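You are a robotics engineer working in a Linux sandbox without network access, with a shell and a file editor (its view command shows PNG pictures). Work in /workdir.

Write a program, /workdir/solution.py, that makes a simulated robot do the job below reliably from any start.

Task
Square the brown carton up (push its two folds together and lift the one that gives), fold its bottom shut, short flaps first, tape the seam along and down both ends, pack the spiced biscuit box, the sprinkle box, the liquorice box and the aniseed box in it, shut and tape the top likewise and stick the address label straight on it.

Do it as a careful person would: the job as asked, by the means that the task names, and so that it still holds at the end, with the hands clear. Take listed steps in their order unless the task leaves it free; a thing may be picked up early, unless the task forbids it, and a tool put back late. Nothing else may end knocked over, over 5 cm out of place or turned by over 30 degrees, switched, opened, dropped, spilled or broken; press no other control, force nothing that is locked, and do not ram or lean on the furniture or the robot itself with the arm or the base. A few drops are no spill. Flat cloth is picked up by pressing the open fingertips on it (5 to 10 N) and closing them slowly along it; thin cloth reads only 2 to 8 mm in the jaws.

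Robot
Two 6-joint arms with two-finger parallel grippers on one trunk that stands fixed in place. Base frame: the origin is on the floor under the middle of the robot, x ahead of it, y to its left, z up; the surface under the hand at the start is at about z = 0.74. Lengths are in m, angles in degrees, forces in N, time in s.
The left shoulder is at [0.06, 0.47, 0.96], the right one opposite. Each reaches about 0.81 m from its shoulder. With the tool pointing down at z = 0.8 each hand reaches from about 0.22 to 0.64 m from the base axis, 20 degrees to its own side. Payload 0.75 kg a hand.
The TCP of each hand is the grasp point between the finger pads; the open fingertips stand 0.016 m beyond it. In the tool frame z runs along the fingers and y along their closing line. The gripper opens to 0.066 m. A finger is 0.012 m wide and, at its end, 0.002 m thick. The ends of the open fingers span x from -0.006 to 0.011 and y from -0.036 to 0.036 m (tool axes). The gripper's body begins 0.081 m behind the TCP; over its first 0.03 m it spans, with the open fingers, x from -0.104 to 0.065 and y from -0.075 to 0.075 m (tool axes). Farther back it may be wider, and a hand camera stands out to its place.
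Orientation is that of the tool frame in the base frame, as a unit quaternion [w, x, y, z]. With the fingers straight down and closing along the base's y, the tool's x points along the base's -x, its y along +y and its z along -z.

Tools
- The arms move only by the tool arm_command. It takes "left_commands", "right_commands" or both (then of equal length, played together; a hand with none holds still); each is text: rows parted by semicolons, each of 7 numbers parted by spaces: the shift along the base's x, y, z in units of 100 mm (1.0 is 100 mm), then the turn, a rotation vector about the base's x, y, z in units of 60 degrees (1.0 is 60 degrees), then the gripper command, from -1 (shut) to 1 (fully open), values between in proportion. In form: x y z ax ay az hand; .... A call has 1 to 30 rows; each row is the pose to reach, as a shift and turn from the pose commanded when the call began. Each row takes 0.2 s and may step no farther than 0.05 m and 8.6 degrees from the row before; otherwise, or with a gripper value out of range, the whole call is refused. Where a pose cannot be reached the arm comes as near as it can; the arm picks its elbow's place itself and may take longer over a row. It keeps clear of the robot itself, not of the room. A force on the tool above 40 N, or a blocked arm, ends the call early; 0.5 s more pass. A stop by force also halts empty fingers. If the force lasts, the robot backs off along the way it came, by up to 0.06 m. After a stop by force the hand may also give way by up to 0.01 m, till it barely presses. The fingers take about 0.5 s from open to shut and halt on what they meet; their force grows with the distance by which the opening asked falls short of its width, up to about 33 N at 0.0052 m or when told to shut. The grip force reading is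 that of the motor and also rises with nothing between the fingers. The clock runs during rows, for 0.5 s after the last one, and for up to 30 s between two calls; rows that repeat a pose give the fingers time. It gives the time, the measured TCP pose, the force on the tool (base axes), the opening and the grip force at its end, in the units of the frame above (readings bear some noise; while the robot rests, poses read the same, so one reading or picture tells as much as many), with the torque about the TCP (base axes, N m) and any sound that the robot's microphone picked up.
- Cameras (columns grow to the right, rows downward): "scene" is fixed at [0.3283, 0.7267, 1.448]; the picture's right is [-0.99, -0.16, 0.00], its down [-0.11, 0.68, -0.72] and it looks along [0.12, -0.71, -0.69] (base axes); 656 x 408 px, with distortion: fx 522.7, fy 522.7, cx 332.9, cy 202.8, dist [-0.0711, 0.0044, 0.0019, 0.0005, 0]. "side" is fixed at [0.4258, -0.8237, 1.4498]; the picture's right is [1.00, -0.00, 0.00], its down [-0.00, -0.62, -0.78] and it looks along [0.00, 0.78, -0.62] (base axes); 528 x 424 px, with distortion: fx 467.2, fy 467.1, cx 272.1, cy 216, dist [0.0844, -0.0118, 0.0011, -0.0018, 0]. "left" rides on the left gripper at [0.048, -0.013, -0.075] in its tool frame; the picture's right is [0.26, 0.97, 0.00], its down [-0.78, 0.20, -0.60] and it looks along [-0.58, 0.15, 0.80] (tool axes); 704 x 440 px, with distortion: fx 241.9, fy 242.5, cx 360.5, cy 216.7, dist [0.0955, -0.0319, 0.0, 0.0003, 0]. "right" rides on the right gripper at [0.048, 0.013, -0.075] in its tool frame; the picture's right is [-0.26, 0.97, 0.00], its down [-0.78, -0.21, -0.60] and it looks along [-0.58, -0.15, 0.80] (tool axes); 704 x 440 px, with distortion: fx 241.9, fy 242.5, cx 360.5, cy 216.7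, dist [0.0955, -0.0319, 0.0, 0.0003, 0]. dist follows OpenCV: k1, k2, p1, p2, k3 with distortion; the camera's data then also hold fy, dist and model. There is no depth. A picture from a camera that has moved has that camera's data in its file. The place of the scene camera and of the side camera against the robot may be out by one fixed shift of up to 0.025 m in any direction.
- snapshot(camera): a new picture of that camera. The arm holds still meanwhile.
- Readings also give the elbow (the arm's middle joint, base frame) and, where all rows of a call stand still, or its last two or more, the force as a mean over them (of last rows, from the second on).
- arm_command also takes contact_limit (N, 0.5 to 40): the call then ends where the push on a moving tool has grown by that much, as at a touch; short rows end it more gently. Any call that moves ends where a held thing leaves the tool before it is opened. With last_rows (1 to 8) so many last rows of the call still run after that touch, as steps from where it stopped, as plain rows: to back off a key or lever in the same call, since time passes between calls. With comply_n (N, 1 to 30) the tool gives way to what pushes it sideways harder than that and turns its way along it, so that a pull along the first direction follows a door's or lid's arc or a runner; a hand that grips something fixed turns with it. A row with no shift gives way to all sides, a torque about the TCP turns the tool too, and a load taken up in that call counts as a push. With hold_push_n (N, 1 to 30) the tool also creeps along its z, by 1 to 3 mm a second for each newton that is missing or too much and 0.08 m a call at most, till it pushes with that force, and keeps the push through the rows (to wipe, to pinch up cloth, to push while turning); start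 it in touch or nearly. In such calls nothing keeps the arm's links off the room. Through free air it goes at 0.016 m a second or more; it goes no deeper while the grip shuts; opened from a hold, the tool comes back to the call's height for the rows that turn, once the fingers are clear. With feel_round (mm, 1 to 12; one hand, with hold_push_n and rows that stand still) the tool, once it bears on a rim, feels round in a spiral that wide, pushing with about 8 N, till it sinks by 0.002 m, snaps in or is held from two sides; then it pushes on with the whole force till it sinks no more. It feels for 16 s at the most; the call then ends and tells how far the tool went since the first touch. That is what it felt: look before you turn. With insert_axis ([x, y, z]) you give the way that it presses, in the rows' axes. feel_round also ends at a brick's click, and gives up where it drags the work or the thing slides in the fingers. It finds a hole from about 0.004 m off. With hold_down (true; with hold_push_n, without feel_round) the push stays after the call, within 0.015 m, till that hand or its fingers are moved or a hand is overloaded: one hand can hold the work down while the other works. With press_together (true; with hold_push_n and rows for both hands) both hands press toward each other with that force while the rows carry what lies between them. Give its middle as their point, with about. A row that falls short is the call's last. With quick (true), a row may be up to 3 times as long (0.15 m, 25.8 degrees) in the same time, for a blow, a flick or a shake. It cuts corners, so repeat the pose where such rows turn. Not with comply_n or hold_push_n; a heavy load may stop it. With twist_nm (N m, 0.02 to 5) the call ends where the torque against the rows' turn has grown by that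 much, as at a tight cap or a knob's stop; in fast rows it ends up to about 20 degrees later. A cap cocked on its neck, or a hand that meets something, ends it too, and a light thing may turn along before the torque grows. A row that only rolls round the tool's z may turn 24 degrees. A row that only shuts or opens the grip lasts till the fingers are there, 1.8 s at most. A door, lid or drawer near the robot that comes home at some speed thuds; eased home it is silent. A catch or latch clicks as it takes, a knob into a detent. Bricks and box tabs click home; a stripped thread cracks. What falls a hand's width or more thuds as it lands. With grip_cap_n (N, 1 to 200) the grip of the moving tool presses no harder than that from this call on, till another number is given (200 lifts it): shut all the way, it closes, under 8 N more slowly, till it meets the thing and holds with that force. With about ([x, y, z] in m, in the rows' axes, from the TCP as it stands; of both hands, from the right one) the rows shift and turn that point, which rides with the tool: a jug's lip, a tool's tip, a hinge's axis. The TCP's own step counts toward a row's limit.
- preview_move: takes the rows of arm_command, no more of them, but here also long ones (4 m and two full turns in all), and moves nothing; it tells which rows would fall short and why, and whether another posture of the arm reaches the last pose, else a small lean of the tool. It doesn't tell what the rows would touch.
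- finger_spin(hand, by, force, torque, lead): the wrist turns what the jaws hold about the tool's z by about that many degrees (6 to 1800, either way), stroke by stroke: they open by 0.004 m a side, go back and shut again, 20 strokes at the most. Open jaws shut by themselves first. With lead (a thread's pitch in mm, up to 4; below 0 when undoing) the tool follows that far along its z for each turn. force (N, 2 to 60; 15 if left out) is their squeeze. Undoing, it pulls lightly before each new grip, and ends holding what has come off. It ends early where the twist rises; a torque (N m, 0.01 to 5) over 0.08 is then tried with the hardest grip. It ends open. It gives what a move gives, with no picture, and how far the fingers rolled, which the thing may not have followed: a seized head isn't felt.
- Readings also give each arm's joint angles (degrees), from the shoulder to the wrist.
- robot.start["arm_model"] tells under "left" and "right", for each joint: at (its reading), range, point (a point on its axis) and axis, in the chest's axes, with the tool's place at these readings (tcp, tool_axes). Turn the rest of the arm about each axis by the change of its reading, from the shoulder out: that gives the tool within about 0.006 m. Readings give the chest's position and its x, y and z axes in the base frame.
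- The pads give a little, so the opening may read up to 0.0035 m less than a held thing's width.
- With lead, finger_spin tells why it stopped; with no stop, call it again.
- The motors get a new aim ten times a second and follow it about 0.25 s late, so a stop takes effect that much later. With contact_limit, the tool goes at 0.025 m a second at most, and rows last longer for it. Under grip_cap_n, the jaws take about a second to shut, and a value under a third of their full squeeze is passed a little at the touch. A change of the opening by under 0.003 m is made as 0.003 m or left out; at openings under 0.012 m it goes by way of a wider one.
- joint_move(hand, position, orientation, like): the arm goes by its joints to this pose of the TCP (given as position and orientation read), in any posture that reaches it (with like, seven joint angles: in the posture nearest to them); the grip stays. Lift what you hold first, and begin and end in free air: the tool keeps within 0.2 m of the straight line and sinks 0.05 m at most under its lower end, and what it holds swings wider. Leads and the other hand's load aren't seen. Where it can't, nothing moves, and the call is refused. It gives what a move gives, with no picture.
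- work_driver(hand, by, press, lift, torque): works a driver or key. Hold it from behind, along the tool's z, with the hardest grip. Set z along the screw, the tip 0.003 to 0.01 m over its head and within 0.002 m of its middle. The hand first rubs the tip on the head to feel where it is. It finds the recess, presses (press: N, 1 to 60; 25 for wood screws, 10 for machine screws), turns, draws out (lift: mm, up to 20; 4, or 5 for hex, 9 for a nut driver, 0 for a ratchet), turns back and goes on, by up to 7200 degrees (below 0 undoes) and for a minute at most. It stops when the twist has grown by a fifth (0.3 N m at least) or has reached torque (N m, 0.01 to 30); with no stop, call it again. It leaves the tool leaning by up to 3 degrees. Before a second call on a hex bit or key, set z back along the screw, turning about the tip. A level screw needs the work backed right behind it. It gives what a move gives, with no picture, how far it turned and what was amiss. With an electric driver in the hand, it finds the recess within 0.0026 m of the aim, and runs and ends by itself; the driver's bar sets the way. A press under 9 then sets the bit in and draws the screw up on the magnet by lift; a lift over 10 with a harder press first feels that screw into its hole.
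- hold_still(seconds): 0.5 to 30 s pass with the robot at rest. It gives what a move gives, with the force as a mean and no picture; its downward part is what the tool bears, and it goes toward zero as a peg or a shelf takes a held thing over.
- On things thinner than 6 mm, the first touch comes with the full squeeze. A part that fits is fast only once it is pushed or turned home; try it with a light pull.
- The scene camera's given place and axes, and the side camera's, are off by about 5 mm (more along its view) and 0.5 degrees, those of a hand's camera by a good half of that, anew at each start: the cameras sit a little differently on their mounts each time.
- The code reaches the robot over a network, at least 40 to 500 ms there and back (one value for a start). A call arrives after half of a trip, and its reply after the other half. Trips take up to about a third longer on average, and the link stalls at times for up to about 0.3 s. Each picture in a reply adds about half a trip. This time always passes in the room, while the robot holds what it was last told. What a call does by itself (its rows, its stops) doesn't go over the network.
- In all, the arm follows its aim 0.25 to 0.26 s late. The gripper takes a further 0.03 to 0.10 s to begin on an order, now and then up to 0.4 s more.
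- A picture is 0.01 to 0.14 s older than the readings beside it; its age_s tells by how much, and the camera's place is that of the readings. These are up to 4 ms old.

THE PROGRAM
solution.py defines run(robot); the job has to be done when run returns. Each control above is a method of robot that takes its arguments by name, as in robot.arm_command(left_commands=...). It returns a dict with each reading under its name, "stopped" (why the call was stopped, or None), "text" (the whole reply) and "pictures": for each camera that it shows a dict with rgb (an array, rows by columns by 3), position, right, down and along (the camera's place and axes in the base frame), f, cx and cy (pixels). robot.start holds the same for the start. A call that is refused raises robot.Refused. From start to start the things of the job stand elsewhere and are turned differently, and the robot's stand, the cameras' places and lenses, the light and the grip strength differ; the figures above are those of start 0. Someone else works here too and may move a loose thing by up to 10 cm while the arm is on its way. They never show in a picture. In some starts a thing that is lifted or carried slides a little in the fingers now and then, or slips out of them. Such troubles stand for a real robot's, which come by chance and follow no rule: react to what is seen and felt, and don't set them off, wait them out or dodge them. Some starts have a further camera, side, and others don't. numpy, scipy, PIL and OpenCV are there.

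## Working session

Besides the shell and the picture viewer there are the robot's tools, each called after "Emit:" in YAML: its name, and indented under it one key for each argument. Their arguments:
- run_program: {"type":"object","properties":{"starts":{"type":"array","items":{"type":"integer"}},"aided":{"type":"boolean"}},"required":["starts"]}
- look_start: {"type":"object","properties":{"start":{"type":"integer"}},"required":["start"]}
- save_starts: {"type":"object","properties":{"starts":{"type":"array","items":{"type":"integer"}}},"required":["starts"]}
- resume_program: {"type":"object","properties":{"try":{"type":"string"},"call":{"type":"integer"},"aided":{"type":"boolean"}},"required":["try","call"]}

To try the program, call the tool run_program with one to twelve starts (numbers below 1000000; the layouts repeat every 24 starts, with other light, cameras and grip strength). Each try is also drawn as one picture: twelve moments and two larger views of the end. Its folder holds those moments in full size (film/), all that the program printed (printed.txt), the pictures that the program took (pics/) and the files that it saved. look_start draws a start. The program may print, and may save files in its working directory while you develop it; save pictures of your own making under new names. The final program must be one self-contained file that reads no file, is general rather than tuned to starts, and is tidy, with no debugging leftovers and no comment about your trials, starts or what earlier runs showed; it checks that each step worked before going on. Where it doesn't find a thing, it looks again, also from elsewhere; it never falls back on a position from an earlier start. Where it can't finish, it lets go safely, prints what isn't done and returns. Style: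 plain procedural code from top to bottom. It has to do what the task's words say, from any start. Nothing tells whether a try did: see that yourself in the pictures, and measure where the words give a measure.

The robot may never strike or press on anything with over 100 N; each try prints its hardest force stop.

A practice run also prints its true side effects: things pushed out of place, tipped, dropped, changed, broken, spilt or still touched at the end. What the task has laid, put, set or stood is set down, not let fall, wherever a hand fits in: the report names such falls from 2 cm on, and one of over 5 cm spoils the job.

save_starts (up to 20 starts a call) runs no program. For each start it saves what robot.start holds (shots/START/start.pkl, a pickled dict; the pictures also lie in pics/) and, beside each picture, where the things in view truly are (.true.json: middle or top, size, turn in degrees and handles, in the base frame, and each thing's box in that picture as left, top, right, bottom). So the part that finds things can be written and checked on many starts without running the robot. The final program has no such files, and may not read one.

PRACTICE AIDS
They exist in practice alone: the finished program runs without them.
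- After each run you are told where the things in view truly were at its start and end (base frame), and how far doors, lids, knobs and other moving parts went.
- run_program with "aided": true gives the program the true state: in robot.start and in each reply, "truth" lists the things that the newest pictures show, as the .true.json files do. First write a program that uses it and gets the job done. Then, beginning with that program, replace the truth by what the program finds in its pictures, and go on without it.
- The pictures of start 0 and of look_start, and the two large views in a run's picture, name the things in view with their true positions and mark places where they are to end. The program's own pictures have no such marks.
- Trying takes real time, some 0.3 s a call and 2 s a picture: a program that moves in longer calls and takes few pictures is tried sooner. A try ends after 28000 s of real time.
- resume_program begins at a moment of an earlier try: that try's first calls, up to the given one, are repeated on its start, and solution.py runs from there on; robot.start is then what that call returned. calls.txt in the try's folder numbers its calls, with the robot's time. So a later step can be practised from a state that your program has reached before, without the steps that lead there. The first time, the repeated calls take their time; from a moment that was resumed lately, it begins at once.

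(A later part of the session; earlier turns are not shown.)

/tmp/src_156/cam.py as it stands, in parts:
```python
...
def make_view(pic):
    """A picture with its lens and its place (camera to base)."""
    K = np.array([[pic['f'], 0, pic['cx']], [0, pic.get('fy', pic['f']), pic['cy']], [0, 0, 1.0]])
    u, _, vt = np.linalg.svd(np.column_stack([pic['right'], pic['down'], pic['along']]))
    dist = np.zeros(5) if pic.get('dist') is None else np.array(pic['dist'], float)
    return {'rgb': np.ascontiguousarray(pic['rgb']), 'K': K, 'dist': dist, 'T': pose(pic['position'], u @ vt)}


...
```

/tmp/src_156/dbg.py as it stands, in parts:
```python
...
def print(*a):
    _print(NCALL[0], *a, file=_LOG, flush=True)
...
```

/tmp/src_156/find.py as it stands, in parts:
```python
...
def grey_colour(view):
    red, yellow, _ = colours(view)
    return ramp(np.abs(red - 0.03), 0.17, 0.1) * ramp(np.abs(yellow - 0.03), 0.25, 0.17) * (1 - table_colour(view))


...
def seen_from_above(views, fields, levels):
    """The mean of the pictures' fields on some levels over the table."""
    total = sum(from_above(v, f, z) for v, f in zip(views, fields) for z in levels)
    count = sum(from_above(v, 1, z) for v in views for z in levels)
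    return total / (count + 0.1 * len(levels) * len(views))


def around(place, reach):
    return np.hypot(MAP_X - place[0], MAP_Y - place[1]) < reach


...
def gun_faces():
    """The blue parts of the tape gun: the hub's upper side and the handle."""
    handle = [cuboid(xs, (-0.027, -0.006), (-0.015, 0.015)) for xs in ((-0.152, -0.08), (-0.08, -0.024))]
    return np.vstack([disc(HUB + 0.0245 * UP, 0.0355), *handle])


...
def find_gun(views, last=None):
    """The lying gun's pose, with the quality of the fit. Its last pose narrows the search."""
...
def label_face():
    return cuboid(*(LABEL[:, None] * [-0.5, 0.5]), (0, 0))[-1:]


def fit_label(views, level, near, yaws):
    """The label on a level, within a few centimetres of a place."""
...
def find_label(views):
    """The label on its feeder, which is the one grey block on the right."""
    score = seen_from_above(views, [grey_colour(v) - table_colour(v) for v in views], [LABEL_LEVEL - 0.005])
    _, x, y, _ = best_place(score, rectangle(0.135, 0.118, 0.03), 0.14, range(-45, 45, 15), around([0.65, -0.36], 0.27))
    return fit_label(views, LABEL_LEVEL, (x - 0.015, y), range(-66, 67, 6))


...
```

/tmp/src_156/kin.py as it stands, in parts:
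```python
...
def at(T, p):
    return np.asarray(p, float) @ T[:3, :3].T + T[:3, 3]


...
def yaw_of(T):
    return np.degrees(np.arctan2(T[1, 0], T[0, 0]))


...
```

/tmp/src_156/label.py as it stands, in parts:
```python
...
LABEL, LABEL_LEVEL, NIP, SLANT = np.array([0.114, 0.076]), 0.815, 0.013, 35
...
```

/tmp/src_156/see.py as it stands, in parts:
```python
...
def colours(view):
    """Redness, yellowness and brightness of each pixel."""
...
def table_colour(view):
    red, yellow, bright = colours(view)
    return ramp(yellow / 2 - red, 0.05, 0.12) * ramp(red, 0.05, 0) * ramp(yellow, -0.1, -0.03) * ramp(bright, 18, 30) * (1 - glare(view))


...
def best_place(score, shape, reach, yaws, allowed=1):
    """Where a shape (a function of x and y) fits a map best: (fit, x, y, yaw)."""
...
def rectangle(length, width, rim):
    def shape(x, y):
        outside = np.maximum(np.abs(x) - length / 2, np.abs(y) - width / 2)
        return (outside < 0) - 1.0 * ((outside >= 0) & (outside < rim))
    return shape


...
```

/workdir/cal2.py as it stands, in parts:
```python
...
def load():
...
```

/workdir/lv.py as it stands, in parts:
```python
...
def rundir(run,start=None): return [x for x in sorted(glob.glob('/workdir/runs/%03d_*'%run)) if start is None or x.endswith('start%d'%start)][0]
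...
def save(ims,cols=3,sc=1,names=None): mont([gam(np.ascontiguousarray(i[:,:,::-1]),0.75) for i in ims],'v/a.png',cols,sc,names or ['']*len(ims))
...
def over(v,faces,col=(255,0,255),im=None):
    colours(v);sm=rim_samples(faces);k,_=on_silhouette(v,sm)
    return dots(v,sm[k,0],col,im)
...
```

```bash
cd /workdir; cat src/tape.py; grep -n "def fold_flaps" -A60 src/flap.py
```

```text
# Taping

ROLLER, ROLLER_RADIUS = np.array([0.143, -0.049, 0.0]), 0.012
ON_HANDLE = pose([-0.04, -0.016, -0.006], frame([0.616, 0, -0.788], x=[1, 0, 0]))
DROOPED, HANDLE = pose(ON_HANDLE[:3, 3], frame([0.77, 0, -0.64], x=[1, 0, 0])), 0.022
FROM_ABOVE = pose([-0.055, -0.016, -0.002], frame(-UP, x=[-1, 0, 0]))
GUN_ALOFT = level_pose(0.48, -0.42, 0, 1.04) @ ON_HANDLE
PAST_END, LEG, STEEP, LOW = END + ROLLER_RADIUS, 0.075, 100, 25


def gun_at(E, across, along, height, angle):
    """The right hand, with the gun's roller at this place over the top of the carton E and its handle raised by an angle."""
    a = np.radians(angle)
    M = frame([-1, 0, 0], x=[0, -np.cos(a), -np.sin(a)])
    return E @ pose([across, along, TOP + height] - M @ ROLLER, M) @ S['held']


def roller(E, T):
    return at(inv(E) @ T @ inv(S['held']), ROLLER) - TOP * UP


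def roll(E, along, height, angle, step=0.006):
    """Shifts the roller's aim and steers it on to the seam. Gives where it has got to and the torque on the hand."""
    aim = roller(E, S['aim']['right']) + [-0.6 * roller(E, tool('right'))[0], along, height]
    go({'right': gun_at(E, *aim, angle)}, step=step, turn=4, rest=1)
    st(aim)
    return (*roller(E, tool('right'))[1:], np.array(S['read']['right_ft_torque']) @ E[:3, 0])


def bear_on(E, way, angle, torque):
    """Moves the roller's aim in steps until the torque on the hand has passed a value."""
    for _ in range(16):
        along, height, now = roll(E, *way, angle)
        if now / torque > 1:
            return along, height
    raise RuntimeError('the tape gun does not bear on the carton')


def on_both_flaps(E, height):
    M = leaning('left', 40)
    return E @ pose([0, 0.05, TOP + height] - M @ [0.008, 0, 0.016], M)


def on_top(E, height):
    """The left hand's shut fingertips on the far half of the carton's top, out of the gun's way."""
    M = rz(np.radians(-65)) @ leaning('left', 50)
    return E @ pose([0.06, 0.02, TOP + height] - M @ [0.008, 0, 0.016], M)


def hold_flaps(E, flaps):
    """The left fingertips come down astride the gap and close along the long flaps' arcs, so that the carton does not slide."""
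    gap = FLAP / 2 * np.sin(np.radians(flaps[:2])) @ [1, -1] * E[:3, 0]
    settle({'left': shifted(on_both_flaps(E, 0.07), gap)})
    for height, share, width in ((0.05, 1, OPEN), (0.04, 0.8, 0.058), (0.03, 0.5, 0.049), (0.02, 0.2, 0.04)):
        go({'left': shifted(on_both_flaps(E, height), share * gap), 'left_grip': width}, step=0.01, rest=1)
    dprint('astride')
    press_down('left', on_both_flaps(E, -0.01), 15)
    dprint('pressed')


def sight_gun():
    """The joints' play lets the gun hang askew. The left camera, which looks along the seam, shows by how much."""
    G, quality = gun_head_on(look('left'), tool('right') @ inv(S['held']))
    if quality > 0.6:
        S['held'] = inv(G) @ tool('right')


def start_tape(E):
    """Presses the tape on the right end and rolls upward till it is heard to come off the roll. Gives the torque in free air."""
    start = np.array([-PAST_END - 0.012, -LEG - 0.004])
    for push in (0.7, 0.85, 1.0):
        go({'right': gun_at(E, 0, *start, STEEP)}, step=0.012, rest=1)
        for _ in range(2):
            free = roll(E, *(start - roller(E, tool('right'))[1:]), STEEP)[2]
        roll(E, 0.02, 0, STEEP)
        bear_on(E, (0.004, 0), STEEP, free - push)
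        roll(E, 0, 0.05, STEEP)
        if 'rip' in str(S['read'].get('heard')):
            break
    return free


def lay_tape(E):
    """Rolls the tape up the right end, along the seam and down the left end, and cuts it."""
    free = start_tape(E)
    y, z, torque = roll(E, 0, -0.006 - roller(E, tool('right'))[2], STEEP)
    for _ in range(8):
        if torque < free - 0.2 or z < 0.012:
            y, z, torque = roll(E, -0.001, 0.007, STEEP)
    roll(E, 0.008, 0, STEEP)
    roll(E, 0, -0.008, STEEP)
    y, top = bear_on(E, (0.002, -0.004), STEEP, free + 0.33)
    sight_gun()
    for _ in range(3):
        if abs(roller(E, tool('right'))[0]) > 0.004:
            y, z, _ = roll(E, 0, 0, STEEP)
    y, z, _ = roll(E, -0.04 - y, 0, STEEP)
    aside = shifted(on_top(E, 0.05), E[:3, :3] @ [0.03, 0.03, 0])
    go({'left': tool('left')}, {'left': on_both_flaps(E, 0.05)}, step=0.015)
    travel({'left': aside}, aside[2, 3], {'left': [on_top(E, 0)]}, left_grip=SHUT)
    y, z, _ = roll(E, 0.02 - y, 0, STEEP)
    y, z, _ = roll(E, 0.08 - y, 0, STEEP)
    roll(E, 0, 0.004, 60)
    roll(E, 0, 0.004, LOW)
    y, top = bear_on(E, (0.002, -0.004), LOW, free - 0.35)
    go({'left': on_top(E, 0.02)}, {'left': on_top(E, 0), 'step': 0.008}, rest=1)
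    press_down('left', on_top(E, -0.01), 20)
    y, z, _ = roll(E, END - 0.015 - y, 0, LOW)
    top = before = z
    for _ in range(14):
        if z > top - 0.014:
            before, (y, z, _) = z, roll(E, 0.004, min(z - before, 0), LOW)
    roll(E, -0.01, 0, LOW)
    y, z = bear_on(E, (-0.005, 0), LOW, free + 0.65)
    y, z, _ = roll(E, 0, (-LEG - z) / 2, LOW)
    roll(E, 0, -LEG - z, LOW)
    roll(E, 0.004, 0.022, LOW + 5)
    for angle in (38, 45, 52):
        roll(E, 0, 0.001, angle)
    roll(E, 0.04, 0.005, angle)
    go({'right': within_reach('right', gun_at(E, 0, PAST_END + 0.05, 0.05, angle))}, step=0.02)
    go({'left': tool('left')}, {'left': aside}, step=0.015)


def gun_points():
    """Points on the outside of the gun's roll and head."""
    rim = [HUB + 0.056 * rz(a)[:, 0] + z * UP for a in np.linspace(0, 2 * np.pi, 24) for z in (-0.029, 0, 0.029)]
    return np.vstack([rim, lattice((0.09, 0.155), (-0.06, -0.02), (-0.029, 0.029))])


def feeder():
    return shifted(S['label'], (TABLE - LABEL_LEVEL) * UP) @ pose([0.012, 0, 0]), (0.15, 0.12, LABEL_LEVEL - TABLE)


def before_grip(H, G):
    """The poses before a grip on the gun's handle: the hand comes down well behind the roll."""
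    return [shifted(H, -0.012 * G[:3, 0] + rise * UP) for rise in (0.045, 0)]


def on_handle(G):
    """The right hand on the handle of the lying gun, turned a little if that suits the arm, and its ease in degrees or mm."""
    def ease(H):
        low = before_grip(H, G)[::-1]
        return min(max([leeway('right', q, low) for q in postures('right', H)], default=-1), 1000 * deck_room('right', low[0]) - 2)

    holds = [pose(at(G, ON_HANDLE[:3, 3]), rz(np.radians(turn)) @ (G @ ON_HANDLE)[:3, :3]) for turn in (0, 4, -4, 8, -8, 12, -12)]
    eases = [ease(H) for H in holds]
    return holds[np.minimum(eases, 5).argmax()], max(eases)


def handy_place(G):
    """The nearest free place for the gun at which the arm can take it with ease."""
    shifts = sorted(itertools.product(np.arange(-8, 13) / 100, np.arange(-6, 3) / 100), key=lambda p: np.hypot(p[0], 2 * p[1]))
    for ease, (x, y) in itertools.product((8, 4), shifts):
        place = shifted(G, [x, y, 0])
        points = at(place, gun_points())
        if (all(distance_to(o, points).min() > 0.012 for o in (feeder(), carton_solid(*S['maybe'][0])))
                and on_table([at(place, HUB)]) and on_handle(place)[1] > ease):
            return place
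    raise RuntimeError('there is no place from which to take the tape gun')


def look_for_gun():
    """Finds the gun. If someone else has moved it, it belongs where it lies now."""
    def find(views):
        return max(find_gun(views, S['tape gun']), find_gun(views), key=lambda fit: fit[1])

    G = search('tape gun', find, S['tape gun'][:3, 3])[0]
    if not S.pop('gun lifted', False) and np.linalg.norm((G - S['tape gun'])[:3, 3]) > 0.035:
        S['gun home'] = G
    S['tape gun'] = G


def grasp_gun(H):
    """Hovers over a pose on the gun's handle, looks again from there and grips it. Gives the pose of the grip."""
    hover, low = before_grip(H, S['tape gun'])
    travel({'right': hover}, 0.87, {'right': [low, H]}, right_grip=OPEN)
    G, quality = find_gun(look_round(), S['tape gun'])
    dprint('gun %.2f %.0f' % (quality, 1000 * apart(G, S['tape gun'])))
    if quality < 0.6 or apart(G, S['tape gun']) > 0.03:
        raise RuntimeError('the tape gun is not where it was')
    H, S['tape gun'] = G @ inv(S['tape gun']) @ H, G
    hover, low = before_grip(H, G)
    go({'right': hover, 'right_grip': 0.05, 'rows': 2}, {'right': low}, step=0.015)
    grasp('right', H, HANDLE)
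    return H


def slide_gun(goal):
    """Grips the lying gun from above and slides it over the table."""
    grasp_gun(S['tape gun'] @ FROM_ABOVE)
    go({'right': shifted(goal @ FROM_ABOVE, 0.002 * UP)}, step=0.01, turn=4, rest=1)
    S['tape gun'] = goal
    release('right', 0.06, 0.05)


def take_gun():
    """Takes the gun by its handle and lifts it. Where the arm would be cramped, it slides the gun away first."""
    look_for_gun()
    if on_handle(S['tape gun'])[1] < 1.5:
        slide_gun(handy_place(S['tape gun']))
    H = S['gun grip'] = grasp_gun(on_handle(S['tape gun'])[0])
    S['carried']['right'] = {'width': HANDLE, 'points': at(inv(DROOPED), gun_points()), 'put back': return_gun}
    S['gun lifted'] = True
    go({'right': shifted(H, 0.045 * UP)}, step=0.01, rest=2)
    travel({'right': GUN_ALOFT}, 0.87)
    check_grip('right', HANDLE)


def return_gun():
    """Sets the gun down where it was taken."""
    H = S['gun grip']
    if apart(S['aim']['right'], H) > 0.1:
        travel({'right': GUN_ALOFT}, max(headroom() + 0.14, 1.1))
    travel({'right': shifted(H, 0.045 * UP)}, 0.87, {'right': [H]})
    go({'right': shifted(H, 0.014 * UP)}, step=0.007)
    go({'right': H}, step=0.007, rest=2, may_stop=True, contact_limit=18)
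    check_grip('right', HANDLE)
    go({'right_grip': 0.05, 'rows': 3}, {'right': shifted(H, 0.045 * UP)}, step=0.012)
    S['tape gun'] = H @ inv(ON_HANDLE)
    del S['carried']['right'], S['gun lifted']
    travel({'right': GUN_ALOFT}, 0.87)


def put_gun_home():
    look_for_gun()
    dprint('gun off %.0f' % (1000 * apart(S['tape gun'], S['gun home'])))
    if apart(S['tape gun'], S['gun home']) < 0.03:
        return True
    slide_gun(S['gun home'])
    return False


def tape_cover(E):
    """Looks at both ends of the carton. Gives the share of the seam under tape and how far the tape runs down each end."""
    middle = at(E, [0, 0, TOP - 0.02])
    travel({h: sighting(h, at(E, [0.17 if h == 'left' else -0.1, -0.3 * m, TOP + 0.17]), middle, 20)
            for h, m in MIRROR.items()}, headroom())
    views, along, down = [look(h) for h in HANDS], np.linspace(-0.11, 0.11, 23), np.arange(0.005, 0.046, 0.005)

    def taped(view, line):
        points = at(E, np.array(line)[:, None] + np.outer([-0.012, 0.012, -0.055, 0.055], [1, 0, 0]))
        yellow = sample(colours(view)[1], project(view, points))
        return yellow[:, :2].min(1) - np.median(yellow[:, 2:]) > 0.15

    seam = np.max([taped(v, [(0, y, TOP) for y in along]) for v in views], 0).mean()
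    return seam, [0.005 * taped(v, [(0, -MIRROR[v['camera']] * END, TOP - z) for z in down]).sum() for v in views]


def tape_seam(where):
    """Tapes the upper seam and both ends at a station, while the left hand holds the flaps down."""
    E, _, flaps = watch()
    if S.get('taped') == where:
        seam, legs = tape_cover(E)
        dprint('cover %.2f %s' % (seam, mm(legs)))
        if seam > 0.9 and min(legs) > 0.022:
            return True
    if not bring_to(where, 0.02):
        return False
    take_gun()
    ready = within_reach('right', gun_at(E, 0, -PAST_END - 0.03, 0.02, 95), 0.59)
    travel({'left': on_both_flaps(E, 0.07), 'right': ready}, 1.04, left_grip=OPEN)
    held, quality = gun_in_hand(look('right'))
    dprint('held %.2f' % quality)
    S['held'] = held if quality > 0.6 else DROOPED
    sight_gun()
    check_carton()
    check_grip('right', HANDLE)
    hold_flaps(E, flaps)
    expect(E, 0, FOLDED, STRAIGHT if E[2, 3] == TALL else FOLDED)
    S['taped'] = where
    lay_tape(E)
    travel({'left': shifted(REST['left'], [0.1, 0.05, 0])}, headroom())
    check_grip('right', HANDLE)
    return_gun()
    return False
123:def fold_flaps():
124-    """Folds the upper flaps, the short ones first, until the long ones stay half shut over them."""
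125-    E, shear, flaps = watch()
126-    if min(flaps[:2]) > 32 and sum(flaps[:2]) > 80:
127-        return True
128-    if not bring_to('fold' if E[2, 3] == TALL else 'pack', 0.045):
129-        return False
130-    if max(flaps[:2]) < 12:
131-        E = E @ pose(SHORT / 2 * (np.eye(3) - rz(np.radians(shear)))[:, 0])
132-        overbend_right_flap(E, max(flaps[0], -20))
133-        expect(E, 0, [flaps[0], flaps[1], flaps[2], 85], STRAIGHT if E[2, 3] == TALL else FOLDED)
134-        E, _, flaps = watch()
135-    fold_the_rest(E, np.clip(flaps[0], -20, 50))
136-    return False
```

```bash
cd /workdir; cat > o68.py <<'E'
from lv import *
def fv(run,start,idx):
    d=rundir(run,start);V=[]
    for i in idx:
        f=glob.glob(d+'/pics/%03d_*.png'%i)[0];j=json.load(open(f[:-4]+'.json'))
        j['rgb']=cv2.imread(f)[:,:,::-1];v=make_view(j);v['camera']=f.split('_')[-1][:-4];v['read']=v['T'];V.append(v)
    return V
if __name__=='__main__':
    print(open(glob.glob(rundir(156,1068)+'/pics/044_right.json')[0]).read())
    V=fv(156,1068,[38,44,45,46,50,55])
    save([v['rgb'] for v in V],3,0.8)
E
python3 o68.py; sed -n 1,75p runs/156_start1068/calls.txt | cut -c1-150; sed -n 1,122p src/flap.py
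```

```text
{"position": [0.4111, -0.4128, 1.0471], "right": [-0.8597, 0.4608, -0.2203], "down": [0.2898, 0.7954, 0.5324], "along": [0.4206, 0.3938, -0.8174], "f": 241.9, "cx": 360.5, "cy": 216.7, "fy": 242.5, "dist": [0.0955, -0.0319, 0.0, 0.0003, 0], "model": "radial", "age_s": 0.094}
1 3.3 s arm_command
2 3.3 s snapshot
3 3.4 s snapshot
4 3.5 s snapshot
5 3.7 s snapshot
6 11.0 s arm_command
7 11.1 s snapshot
8 11.2 s snapshot
9 14.3 s arm_command
10 14.3 s snapshot
11 14.4 s snapshot
12 20.0 s arm_command
13 20.0 s snapshot
14 20.1 s snapshot
15 24.0 s arm_command
16 24.1 s snapshot
17 24.2 s snapshot
18 30.4 s arm_command
19 30.5 s snapshot
20 30.6 s snapshot
21 34.1 s arm_command
22 34.1 s snapshot
23 34.2 s snapshot
24 37.3 s arm_command
25 37.4 s snapshot
26 37.5 s snapshot
27 44.3 s arm_command
28 44.4 s snapshot
29 44.5 s snapshot
30 44.6 s snapshot
31 44.7 s snapshot
32 44.9 s snapshot
33 45.0 s snapshot
34 45.1 s snapshot
35 45.2 s snapshot
36 69.5 s arm_command
37 69.5 s snapshot
38 69.7 s snapshot
39 69.8 s snapshot
40 69.9 s snapshot
41 76.4 s arm_command
42 76.5 s snapshot
43 76.6 s snapshot
44 76.7 s snapshot
45 76.8 s snapshot
46 79.3 s arm_command
47 79.4 s snapshot
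48 79.5 s snapshot
49 79.6 s snapshot
50 79.7 s snapshot
51 82.6 s arm_command
52 82.6 s snapshot
53 82.7 s snapshot
54 82.8 s snapshot
55 82.9 s snapshot
56 85.2 s arm_command
57 85.2 s snapshot
58 85.3 s snapshot
59 85.4 s snapshot
60 85.5 s snapshot
61 87.8 s arm_command
62 89.0 s arm_command
63 90.2 s arm_command
64 91.4 s arm_command
65 93.4 s arm_command
66 94.8 s arm_command
67 96.2 s arm_command
68 96.2 s snapshot
69 96.3 s snapshot
70 96.5 s snapshot
71 96.5 s snapshot
72 103.7 s arm_command
73 103.8 s snapshot
74 103.9 s snapshot
75 107.0 s arm_command


# Folding the flaps

RIM, FLAP, TOP = DEEP / 2, 0.0868, 0.0525
OUT = {h: np.array([0, -m, 0]) for h, m in MIRROR.items()}


def leaning(h, lean):
    """A hand leaning toward its own end of the carton, with its fingers closing across the carton."""
    a = np.radians(lean)
    return frame(-OUT[h] * np.sin(a) - UP * np.cos(a), x=OUT[h])


def on_short_flap(h, E, angle, across, r, lean, aside=0):
    """Shut fingertips on the outside of the short flap at a hand's own end of the carton E."""
    a, M = np.radians(angle), ry(np.radians(aside)) @ leaning(h, lean)
    p = [across, 0, RIM - CARD] + OUT[h] * (LONG / 2 - r * np.sin(a) + CARD * np.cos(a)) + UP * (r * np.cos(a) + CARD * np.sin(a))
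    return E @ pose(p - M @ [np.interp(angle + lean, [85, 95], [-0.003, 0.008]), 0, 0.016], M)


def holding_near_flap(h, E, angle=0):
    hinge = E @ pose([-SHORT / 2 - CARD / 2, 0, RIM], ry(np.radians(angle)))
    return hinge @ pose(0.08 * OUT[h] + (FLAP - 0.014) * UP, leaning(h, 40))


def on_long_flap(h, E, angle, side):
    """Shut fingertips on the outside of the near (side: -1) or far (1) long flap of the carton E."""
    a, M = np.radians(angle), leaning(h, 40)
    p = 0.06 * OUT[h] + [side * (SHORT / 2 - 0.07 * np.sin(a) + CARD * np.cos(a)), 0, RIM + 0.07 * np.cos(a) + CARD * np.sin(a)]
    return E @ pose(p - M @ [0.008, 0, 0.016], M)


def overbend_right_flap(E, angle):
    """While the left hand holds the near flap, the right one bends its short flap so far in that it stays down."""
    hold, high = holding_near_flap('left', E, angle), E[2, 3] + RIM + FLAP + 0.04
    deep = [on_short_flap('right', E, a, 0, np.interp(a, [90, 150], [0.068, 0.06]), np.interp(a, [60, 175], [25, -12]))
            for a in range(-25, 166, 10)]
    if E[2, 3] == TALL:
        # The open tube folds flat under a push anywhere but beside the held wall.
        first = [on_short_flap('right', E, a, -0.073, 0.068, 25, 20) for a in (*range(-25, 66, 10), 45, 25, 10)]
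    else:
        # Long flaps that lean inward would catch the short ones.
        first = [on_long_flap('right', E, a, 1) for a in (55, 0, -22, 0)]
        first[0] = shifted(first[0], 0.06 * UP)
    travel({'left': backed(hold, 0.05), 'right': first[0]}, high, {'left': [hold], 'right': first + deep}, right_grip=SHUT)
    check_carton()
    grasp('left', hold, CARD)
    if E[2, 3] == TALL:
        # Held upright, the near flap lets the short one pass and then braces it.
        go({'left': holding_near_flap('left', E, -0.5), 'turn': 4}, *[{'right': T} for T in first[:-3]], step=0.012)
        dprint('first')
        go(*[{'right': T} for T in first[-3:] + deep[4:-8]], step=0.012)
    else:
        go({'left': holding_near_flap('left', E, -10), 'right': shifted(first[0], -0.03 * UP)},
           *[{'right': T} for T in first[1:]], step=0.012)
        dprint('splayed')
        travel({'right': deep[0]}, high, {'right': deep})
        go(*[{'right': T} for T in deep[:-8]], step=0.012)
    dprint('R90')
    further = E[:3, :3] @ OUT['right'] * (0.024 if E[2, 3] == TALL else 0.012)
    go(*[{'right': T} for T in deep[-8:]], {'right': shifted(deep[-1], further)}, step=0.012, rest=8, contact_limit=28)
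    dprint('Rmax')
    go(*[{'right': T} for T in deep[:-12:-1]], {'left': hold}, step=0.015)
    release('left')
    dprint('Rrest')


def fold_far_flap(E, high):
    """The left fingertips lay the far flap down while the right hand holds the near one. Gives their way."""
    angles = range(-45, 96, 10)
    arc = [on_long_flap('left', E, a, 1) for a in angles]
    travel({'left': arc[0]}, high, {'left': arc})
    far = []
    for lead in (0.02, 0.032, 0.04):
        back = far[:3:-1]
        # The aim runs ahead since the arms give sideways. Drawing the wall along keeps its flap off the edge of a short one.
        far = [shifted(T, np.interp(a, [-5, 25, 65, 95], [0, -lead, -lead, 0.012 - lead]) * E[:3, 0]
                       + np.interp(a, [-5, 35, 75], [-0.005, 0.01, 0]) * E[:3, 1]) for T, a in zip(arc, angles)]
        go(*[{'left': T} for T in back + far[3:10]], step=0.01)
        go(*[{'left': T} for T in far[10:]], step=0.01, rest=1)
        dprint('far %s' % mm(at(inv(E), tool('left')[:3, 3]) - at(inv(E), arc[-1][:3, 3])))
        if np.linalg.norm((tool('left') - arc[-1])[:3, 3]) < 0.025:
            break
    return far


def fold_the_rest(E, angle):
    """The left hand holds its short flap down until the near long flap lies over it; then the far flap follows."""
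    high = E[2, 3] + RIM + FLAP + 0.04
    aside = angle if angle > 15 else -3 if E[2, 3] == TALL else -10
    near = [holding_near_flap('right', E, a) for a in np.linspace(aside, 50, 6)]
    hold = holding_near_flap('right', E, angle)
    short = [on_short_flap('left', E, a, 0.03, np.interp(a, [30, 90], [0.065, 0.05]), np.interp(a, [0, 80], [30, 45]))
             for a in range(-25, 106, 10)]
    travel({'left': short[0], 'right': backed(hold, 0.05)}, high, {'left': short, 'right': near}, left_grip=SHUT)
    check_carton()
    grasp('right', hold, CARD)
    expect(E, 0, [50, 50, 85, 85], STRAIGHT if E[2, 3] == TALL else FOLDED)
    go({'right': near[0], 'turn': 4}, *[{'left': T} for T in short], step=0.01, rest=1)
    dprint('L')
    for _ in range(4):
        if tool('left')[2, 3] > short[-2][2, 3] and force('left')[2] < 22:
            go(steer({'left': short[-1]}, limit=0.006), rest=1)
            dprint('L')
    go(*[{'right': T} for T in near], turn=4, rest=1)
    dprint('near')
    go({'left': backed(short[-1], 0.07)})
    far = fold_far_flap(E, high)
    go({'right': holding_near_flap('right', E, 20)}, turn=5)
    release('right', gap=0.03)
    last = [on_long_flap('right', E, a, -1) for a in range(5, 96, 10)]
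    travel({'right': last[0]}, high, {'right': last}, right_grip=SHUT)
    go(*[{'right': T} for T in last], step=0.01, rest=2)
    go({'left': shifted(far[-1], -0.01 * UP)}, rest=1)
    dprint('both')
    # Card that is held down for a while springs back less.
    call('hold_still', seconds=10)
    go(*[{'left': far[k - 1], 'right': last[k - 1]} for k in range(-1, -7, -1)], step=0.015)
    dprint('rest')
```

View /workdir/v/a.png

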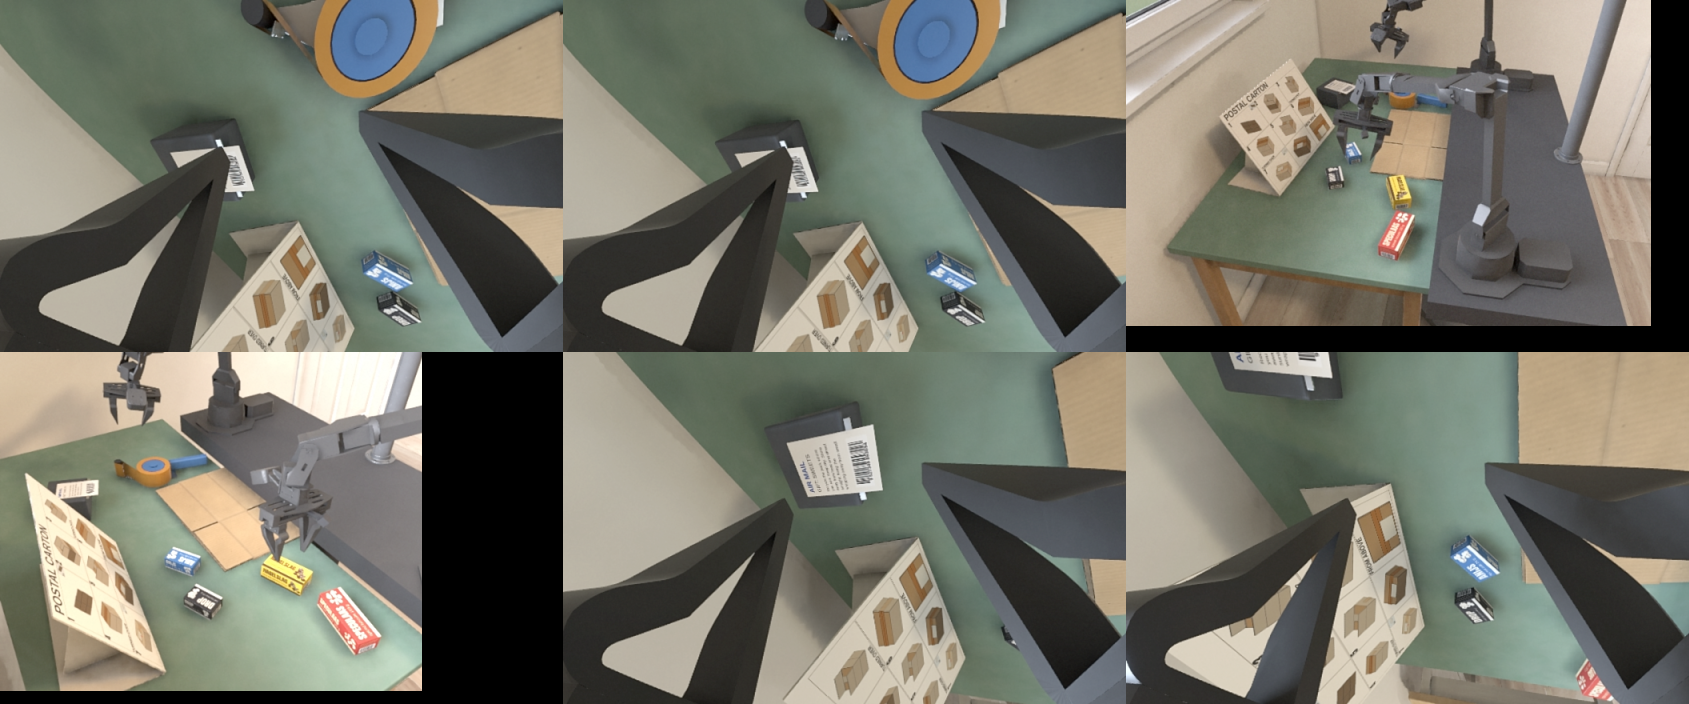

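```bash
cd /workdir; cat > o68b.py <<'E'
from o68 import *
import time
for idx in ([43,44,45,46],[44,49,50,51,52],[50]):
    V=fv(156,1068,idx)
    for v in V: colours(v)
    score = seen_from_above(V, [grey_colour(v) - table_colour(v) for v in V], [LABEL_LEVEL - 0.005])
    print(idx,best_place(score, rectangle(0.135, 0.118, 0.03), 0.14, range(-45, 45, 15), around([0.65, -0.36], 0.27)))
    t=time.time();L,q=find_label(V);print(L[:3,3],yaw_of(L),q,time.time()-t)
    L,q=fit_label(V,LABEL_LEVEL,(0.641,-0.363),range(-66,67,6));print(L[:3,3],yaw_of(L),q)
    if len(idx)==5:
        ims=[np.repeat(np.clip(score*127+127,0,255).astype(np.uint8)[...,None],3,2)]+[over(v,at(L,label_face())) for v in V]
save(ims,3,0.8)
E
python3 o68b.py; grep -n "def best_place" -A16 src/see.py; grep -n "def colours" -A22 src/*.py; grep -n "def rectangle" -A8 src/see.py; grep -n "find_label\|fit_label" src/*.py; grep -n "MAP_X, \|MAP_X =" src/*.py
```

```text
160:def best_place(score, shape, reach, yaws, allowed=1):
161-    """Where a shape (a function of x and y) fits a map best: (fit, x, y, yaw)."""
162-    n = int(reach / CELL)
163-    X, Y = np.meshgrid(np.arange(-n, n + 1) * CELL, np.arange(-n, n + 1) * CELL)
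164-    best = (-9.0,)
165-    for yaw in yaws:
166-        c, s = np.cos(np.radians(yaw)), np.sin(np.radians(yaw))
167-        kernel = shape(c * X + s * Y, c * Y - s * X).astype(np.float32)
168-        fit = cv2.filter2D(score, -1, kernel / np.abs(kernel).sum(), borderType=cv2.BORDER_CONSTANT) * allowed
169-        k = fit.argmax()
170-        best = max(best, (fit.flat[k], MAP_X.flat[k], MAP_Y.flat[k], yaw))
171-    return best
172-
173-
174-def rectangle(length, width, rim):
175-    def shape(x, y):
176-        outside = np.maximum(np.abs(x) - length / 2, np.abs(y) - width / 2)
src/see.py:25:def colours(view):
src/see.py-26-    """Redness, yellowness and brightness of each pixel."""
src/see.py-27-    if 'colours' not in view:
src/see.py-28-        f = cv2.GaussianBlur(view['rgb'].astype(np.float32), (0, 0), 0.8) + 4
src/see.py-29-        view['colours'] = np.log(f[..., 0] / f[..., 1]), np.log(f[..., 1] / f[..., 2]), f.max(2)
src/see.py-30-        view['clear'] = clear_of_fingers(view).astype(np.float32)
src/see.py-31-    return view['colours']
src/see.py-32-
src/see.py-33-
src/see.py-34-def card_colour(view):
src/see.py-35-    red, yellow, bright = colours(view)
src/see.py-36-    return (ramp(red, 0.0, 0.1) * ramp(red, 0.55, 0.45) * ramp(yellow, 0.1, 0.18) * ramp(yellow, 0.68, 0.55)
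src/see.py-37-            * ramp(bright, 30, 50))
src/see.py-38-
src/see.py-39-
src/see.py-40-def glare(view):
src/see.py-41-    """Where a picture is overexposed, so that its colours tell nothing."""
src/see.py-42-    return ramp(cv2.GaussianBlur(view['rgb'][..., 0].astype(np.float32), (0, 0), 0.8), 235, 250)
src/see.py-43-
src/see.py-44-
src/see.py-45-def table_colour(view):
src/see.py-46-    red, yellow, bright = colours(view)
src/see.py-47-    return ramp(yellow / 2 - red, 0.05, 0.12) * ramp(red, 0.05, 0) * ramp(yellow, -0.1, -0.03) * ramp(bright, 18, 30) * (1 - glare(view))
174:def rectangle(length, width, rim):
175-    def shape(x, y):
176-        outside = np.maximum(np.abs(x) - length / 2, np.abs(y) - width / 2)
177-        return (outside < 0) - 1.0 * ((outside >= 0) & (outside < rim))
178-    return shape
179-
180-
181-def find_flat_carton(views):
182-    score = sum(from_above(v, card_colour(v) - table_colour(v), TABLE + 0.01) for v in views)
src/find.py:181:def fit_label(views, level, near, yaws):
src/find.py:194:def find_label(views):
src/find.py:198:    return fit_label(views, LABEL_LEVEL, (x - 0.015, y), range(-66, 67, 6))
src/label.py:25:        L, quality = fit_label([look('right')], LABEL_LEVEL, before[:3, 3], yaw_of(before) + np.arange(-12, 13, 4))
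src/label.py:27:        S['label'] = L if quality > 0.55 else search('label', find_label, before[:3, 3])[0]
src/label.py:54:    L, quality = fit_label(views, G[2, 3], G[:3, 3], yaw_of(G) + np.arange(-12, 13, 4))
src/start.py:44:    for what, find, near in (('tape gun', find_gun, [0.42, -0.42]), ('label', find_label, [0.64, -0.35])):
src/see.py:151:MAP_X, MAP_Y = np.meshgrid(np.arange(0.1, 0.9, CELL), np.arange(-0.76, 0.72, CELL))
src/see.py:157:    return sample(field * view['clear'], project(view, np.stack([MAP_X, MAP_Y, np.full(MAP_X.shape, z)], -1)))Traceback (most recent call last):
  File "/workdir/o68b.py", line 5, in <module>
    for v in V: colours(v)
                ~~~~~~~^^^
  File "<string>", line 554, in colours
  File "<string>", line 543, in clear_of_fingers
KeyError: 'opening'
```

View /workdir/v/a.png

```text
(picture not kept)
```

```bash
cd /workdir; sed -i "s/v\['read'\]=v\['T'\];/v['read']=v['T'];v['opening']=0.066;/" o68.py; grep -n "def clear_of_fingers" -A14 src/see.py; python3 o68b.py
```

```text
14:def clear_of_fingers(view):
15-    """1 where a picture isn't covered by the fingers of its own hand."""
16-    mask = np.ones(view['rgb'].shape[:2], np.uint8)
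17-    if view['camera'] in HANDS:
18-        for side in (1, -1):
19-            c = at(inv(LENS[view['camera']]), (FINGER + [0, view['opening'] / 2, 0]) * [1, side, 1])
20-            uv = c[:, :2] / np.maximum(c[:, 2:], 0.004) * 1.04 * view['K'][0, 0] + view['K'][:2, 2]
21-            cv2.fillConvexPoly(mask, cv2.convexHull(uv.astype(np.int32)), 0)
22-    return cv2.erode(mask, np.ones((11, 11), np.uint8))
23-
24-
25-def colours(view):
26-    """Redness, yellowness and brightness of each pixel."""
27-    if 'colours' not in view:
28-        f = cv2.GaussianBlur(view['rgb'].astype(np.float32), (0, 0), 0.8) + 4
[43, 44, 45, 46] (np.float32(0.24940813), np.float64(0.6480000000000005), np.float64(-0.35999999999999965), -15)
[ 0.627 -0.388  0.815] -20.540310559644066 0.5968992248062015 0.4309418201446533
[ 0.627 -0.388  0.815] -20.540310559644066 0.5968992248062015
[44, 49, 50, 51, 52] (np.float32(0.33986014), np.float64(0.6520000000000005), np.float64(-0.35999999999999965), -15)
[ 0.631 -0.387  0.815] -19.786648033382153 0.43312101910828027 0.5141391754150391
[ 0.631 -0.387  0.815] -19.786648033382153 0.43312101910828027
[50] (np.float32(0.75723517), np.float64(0.6640000000000005), np.float64(-0.36399999999999966), -15)
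[ 0.642 -0.356  0.815] -16.01739601303328 0.6956521739130435 0.17432880401611328
[ 0.642 -0.356  0.815] -16.01739601303328 0.6956521739130435
```

```bash
cd /workdir; d=runs/156_start1072; cat $d/printed.txt | uniq -c; grep -n -i "stop\|force" $d/calls.txt | head; ls $d/pics | grep png | sort -n | tail -28 | tr '\n' ' '; ls $d/pics | grep -c png; cat > o72.py <<'E'
from o68 import *
d=rundir(156,1072)
fs=sorted(glob.glob(d+'/pics/*_right.png'),key=lambda f:int(os.path.basename(f).split('_')[0]))
idx=[int(os.path.basename(f).split('_')[0]) for f in fs[-4:]]
V=fv(156,1072,idx);ims=[]
for v in V:
    colours(v)
    G,q=find_gun([v]);print(G[:3,3],yaw_of(G),q);ims.append(over(v,at(G,gun_faces())))
W=fv(156,1072,[idx[0]-1,idx[0]+1])
for v in W: colours(v);ims.append(v['rgb'])
G,q=find_gun([V[0]]+W);print(G[:3,3],yaw_of(G),q)
save(ims,3,0.8)
E
python3 o72.py
```

```text
      1 Trouble: a move was cut short: stopped in row 28 (right hand): the held thing left the tool; the commanded pose is now the measured one
      1 Trouble: a move was cut short: stopped in row 6 (left hand): the held thing left the tool; the commanded pose is now the measured one
      1 Trouble: the left hand does not hold what it should
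      1 Trouble: the sprinkle box is not where it was
      1 Trouble: a move was cut short: stopped in row 5 (right hand): the force on the tool passed its limit at 48 N (the readings are from after the stop); the commanded pose is now the measured one
     14 Trouble: the tape gun is not to be seen
      1 Not done: tape the top
      1 Not done: put the tape gun back
      1 Not done: stick the label on
1042_left.png 1043_right.png 1044_scene.png 1045_side.png 1047_left.png 1048_right.png 1049_scene.png 1050_side.png 1058_left.png 1059_right.png 1060_scene.png 1061_side.png 1063_left.png 1064_right.png 1065_scene.png 1066_side.png 1068_left.png 1069_right.png 1070_scene.png 1071_side.png 1073_left.png 1074_right.png 1075_scene.png 1076_side.png 1078_left.png 1079_right.png 1080_scene.png 1081_side.png 542
[ 0.404 -0.277  0.769] 47.66936769156612 0.48031496062992124
[ 0.457 -0.306  0.769] 0.0750536231417746 0.2602739726027397
[ 0.396 -0.276  0.769] 48.6701735908896 0.47989276139410186
[ 0.396 -0.275  0.769] 48.91522599591138 0.4713896457765668
[ 0.354 -0.332  0.769] 48.565626645315696 0.3583509513742072
```

View /workdir/v/a.png

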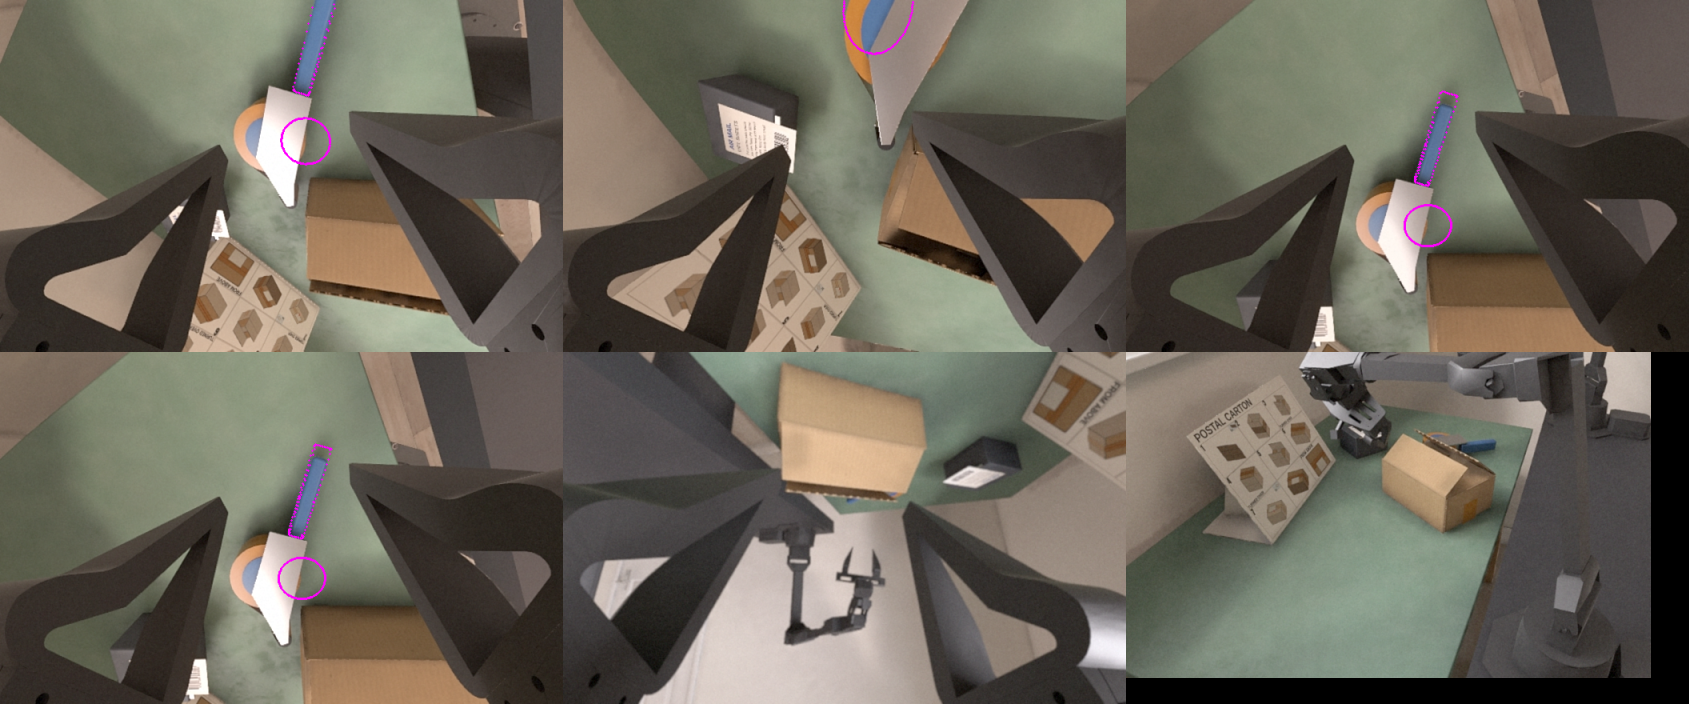

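```bash
cd /workdir; d=runs/156_start1072; ls $d/pics | grep right.png | sort -n | tr '\n' ' ' | cut -c1-1500; echo; grep -v snapshot $d/calls.txt | awk '$1>600 && $1<800' | tr '\n' ';' | sed 's/ s arm_command//g' | cut -c1-2500
```

```text
000_right.png 003_right.png 010_right.png 014_right.png 017_right.png 021_right.png 025_right.png 028_right.png 032_right.png 036_right.png 040_right.png 046_right.png 064_right.png 070_right.png 085_right.png 093_right.png 140_right.png 145_right.png 154_right.png 159_right.png 174_right.png 179_right.png 203_right.png 208_right.png 216_right.png 221_right.png 226_right.png 236_right.png 239_right.png 325_right.png 330_right.png 333_right.png 339_right.png 347_right.png 354_right.png 362_right.png 369_right.png 378_right.png 383_right.png 401_right.png 408_right.png 413_right.png 424_right.png 435_right.png 440_right.png 455_right.png 462_right.png 467_right.png 472_right.png 483_right.png 490_right.png 495_right.png 506_right.png 517_right.png 522_right.png 533_right.png 544_right.png 549_right.png 562_right.png 573_right.png 578_right.png 592_right.png 597_right.png 620_right.png 626_right.png 634_right.png 639_right.png 644_right.png 656_right.png 661_right.png 666_right.png 671_right.png 676_right.png 687_right.png 692_right.png 697_right.png 702_right.png 707_right.png 718_right.png 723_right.png 728_right.png 733_right.png 738_right.png 749_right.png 754_right.png 759_right.png 764_right.png 769_right.png 780_right.png 785_right.png 790_right.png 795_right.png 800_right.png 811_right.png 816_right.png 821_right.png 826_right.png 831_right.png 842_right.png 847_right.png 852_right.png 857_right.png 862_right.png 873_right.png 878_right.png 883_right.png 888_right.png 89

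604 1062.0;609 1069.5;614 1073.1;615 1074.4;616 1075.7;617 1077.0;618 1078.3;619 1084.0;620 1085.5;621 1088.5;626 1095.2;631 1099.4;636 1104.2;641 1109.9;646 1114.0;647 1115.3;648 1116.6;649 1117.9;650 1120.2;651 1121.7;652 1124.7;657 1131.2;662 1135.4;667 1140.2;672 1146.1;677 1150.3;678 1151.6;679 1152.9;680 1154.2;681 1156.3;682 1157.9;683 1160.9;688 1167.4;693 1171.7;698 1176.6;703 1182.4;708 1186.4;709 1187.7;710 1189.0;711 1190.3;712 1192.5;713 1194.0;714 1197.0;719 1203.6;724 1207.8;729 1212.7;734 1218.4;739 1222.5;740 1223.8;741 1225.1;742 1226.4;743 1228.5;744 1230.0;745 1233.1;750 1239.8;755 1244.2;760 1249.0;765 1254.8;770 1259.0;771 1260.3;772 1261.6;773 1262.9;774 1265.1;775 1266.6;776 1269.7;781 1276.5;786 1280.6;791 1285.4;796 1291.0;
```

```bash
cd /workdir; cat > o72b.py <<'E'
from o68 import *
V=fv(156,1072,[236,239,333,339,347,354,597,620,626])
save([v['rgb'] for v in V],3,0.7,[str(i) for i in [236,239,333,339,347,354,597,620,626]])
E
python3 o72b.py; grep -v snapshot runs/156_start1072/calls.txt | awk '$1>560 && $1<630' | tr '\n' ';' | sed 's/ s arm_command//g'; cat src/turn.py | sed -n '/def bring_to/,$p'
```

```text
563 973.2;568 976.8;569 977.9;570 979.8;571 986.0;572 987.1;573 991.2;574 992.3;575 995.0;576 998.9;577 1001.9;578 1003.8;579 1005.9;580 1008.0;581 1012.9;582 1014.0;583 1024.7 s hold_still;584 1026.8;585 1030.0;590 1039.8;591 1041.0;596 1043.9;597 1048.6;598 1050.1;599 1053.8;604 1062.0;609 1069.5;614 1073.1;615 1074.4;616 1075.7;617 1077.0;618 1078.3;619 1084.0;620 1085.5;621 1088.5;626 1095.2;def bring_to(name, tolerance):
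    """True if the upright carton stands at a station; else it is shoved there."""
    E = watch()[0]
    if apart(E, station(name, E[2, 3])) < tolerance:
        return True
    shove(E, station(name, E[2, 3]))
    return False


def turn_over():
    """Rolls the carton from its top flaps on to its side, and from there on to its taped bottom."""
    E, goal = watch()[0], station('pack')
    start = shifted(E, (TABLE - E[2, 3]) * UP)
    if E[2, 3] == TALL and bring_to('turn', 0.025):
        quarter_roll(start, goal, 180, 90, [-0.035, 0, -0.005], (goal @ pose([(TOP - RIM - FLAP) / 2, 0, 0]), 90, FOLDED, STRAIGHT))
    elif E[2, 3] == TABLE:
        quarter_roll(start @ pose([(RIM + FLAP - TOP) / 2, 0, 0]), goal, 90, 0, [-0.045, 0, 0.032],
                     (station('pack', SQUAT), 0, STRAIGHT, FOLDED))
    return E[2, 3] == SQUAT
```

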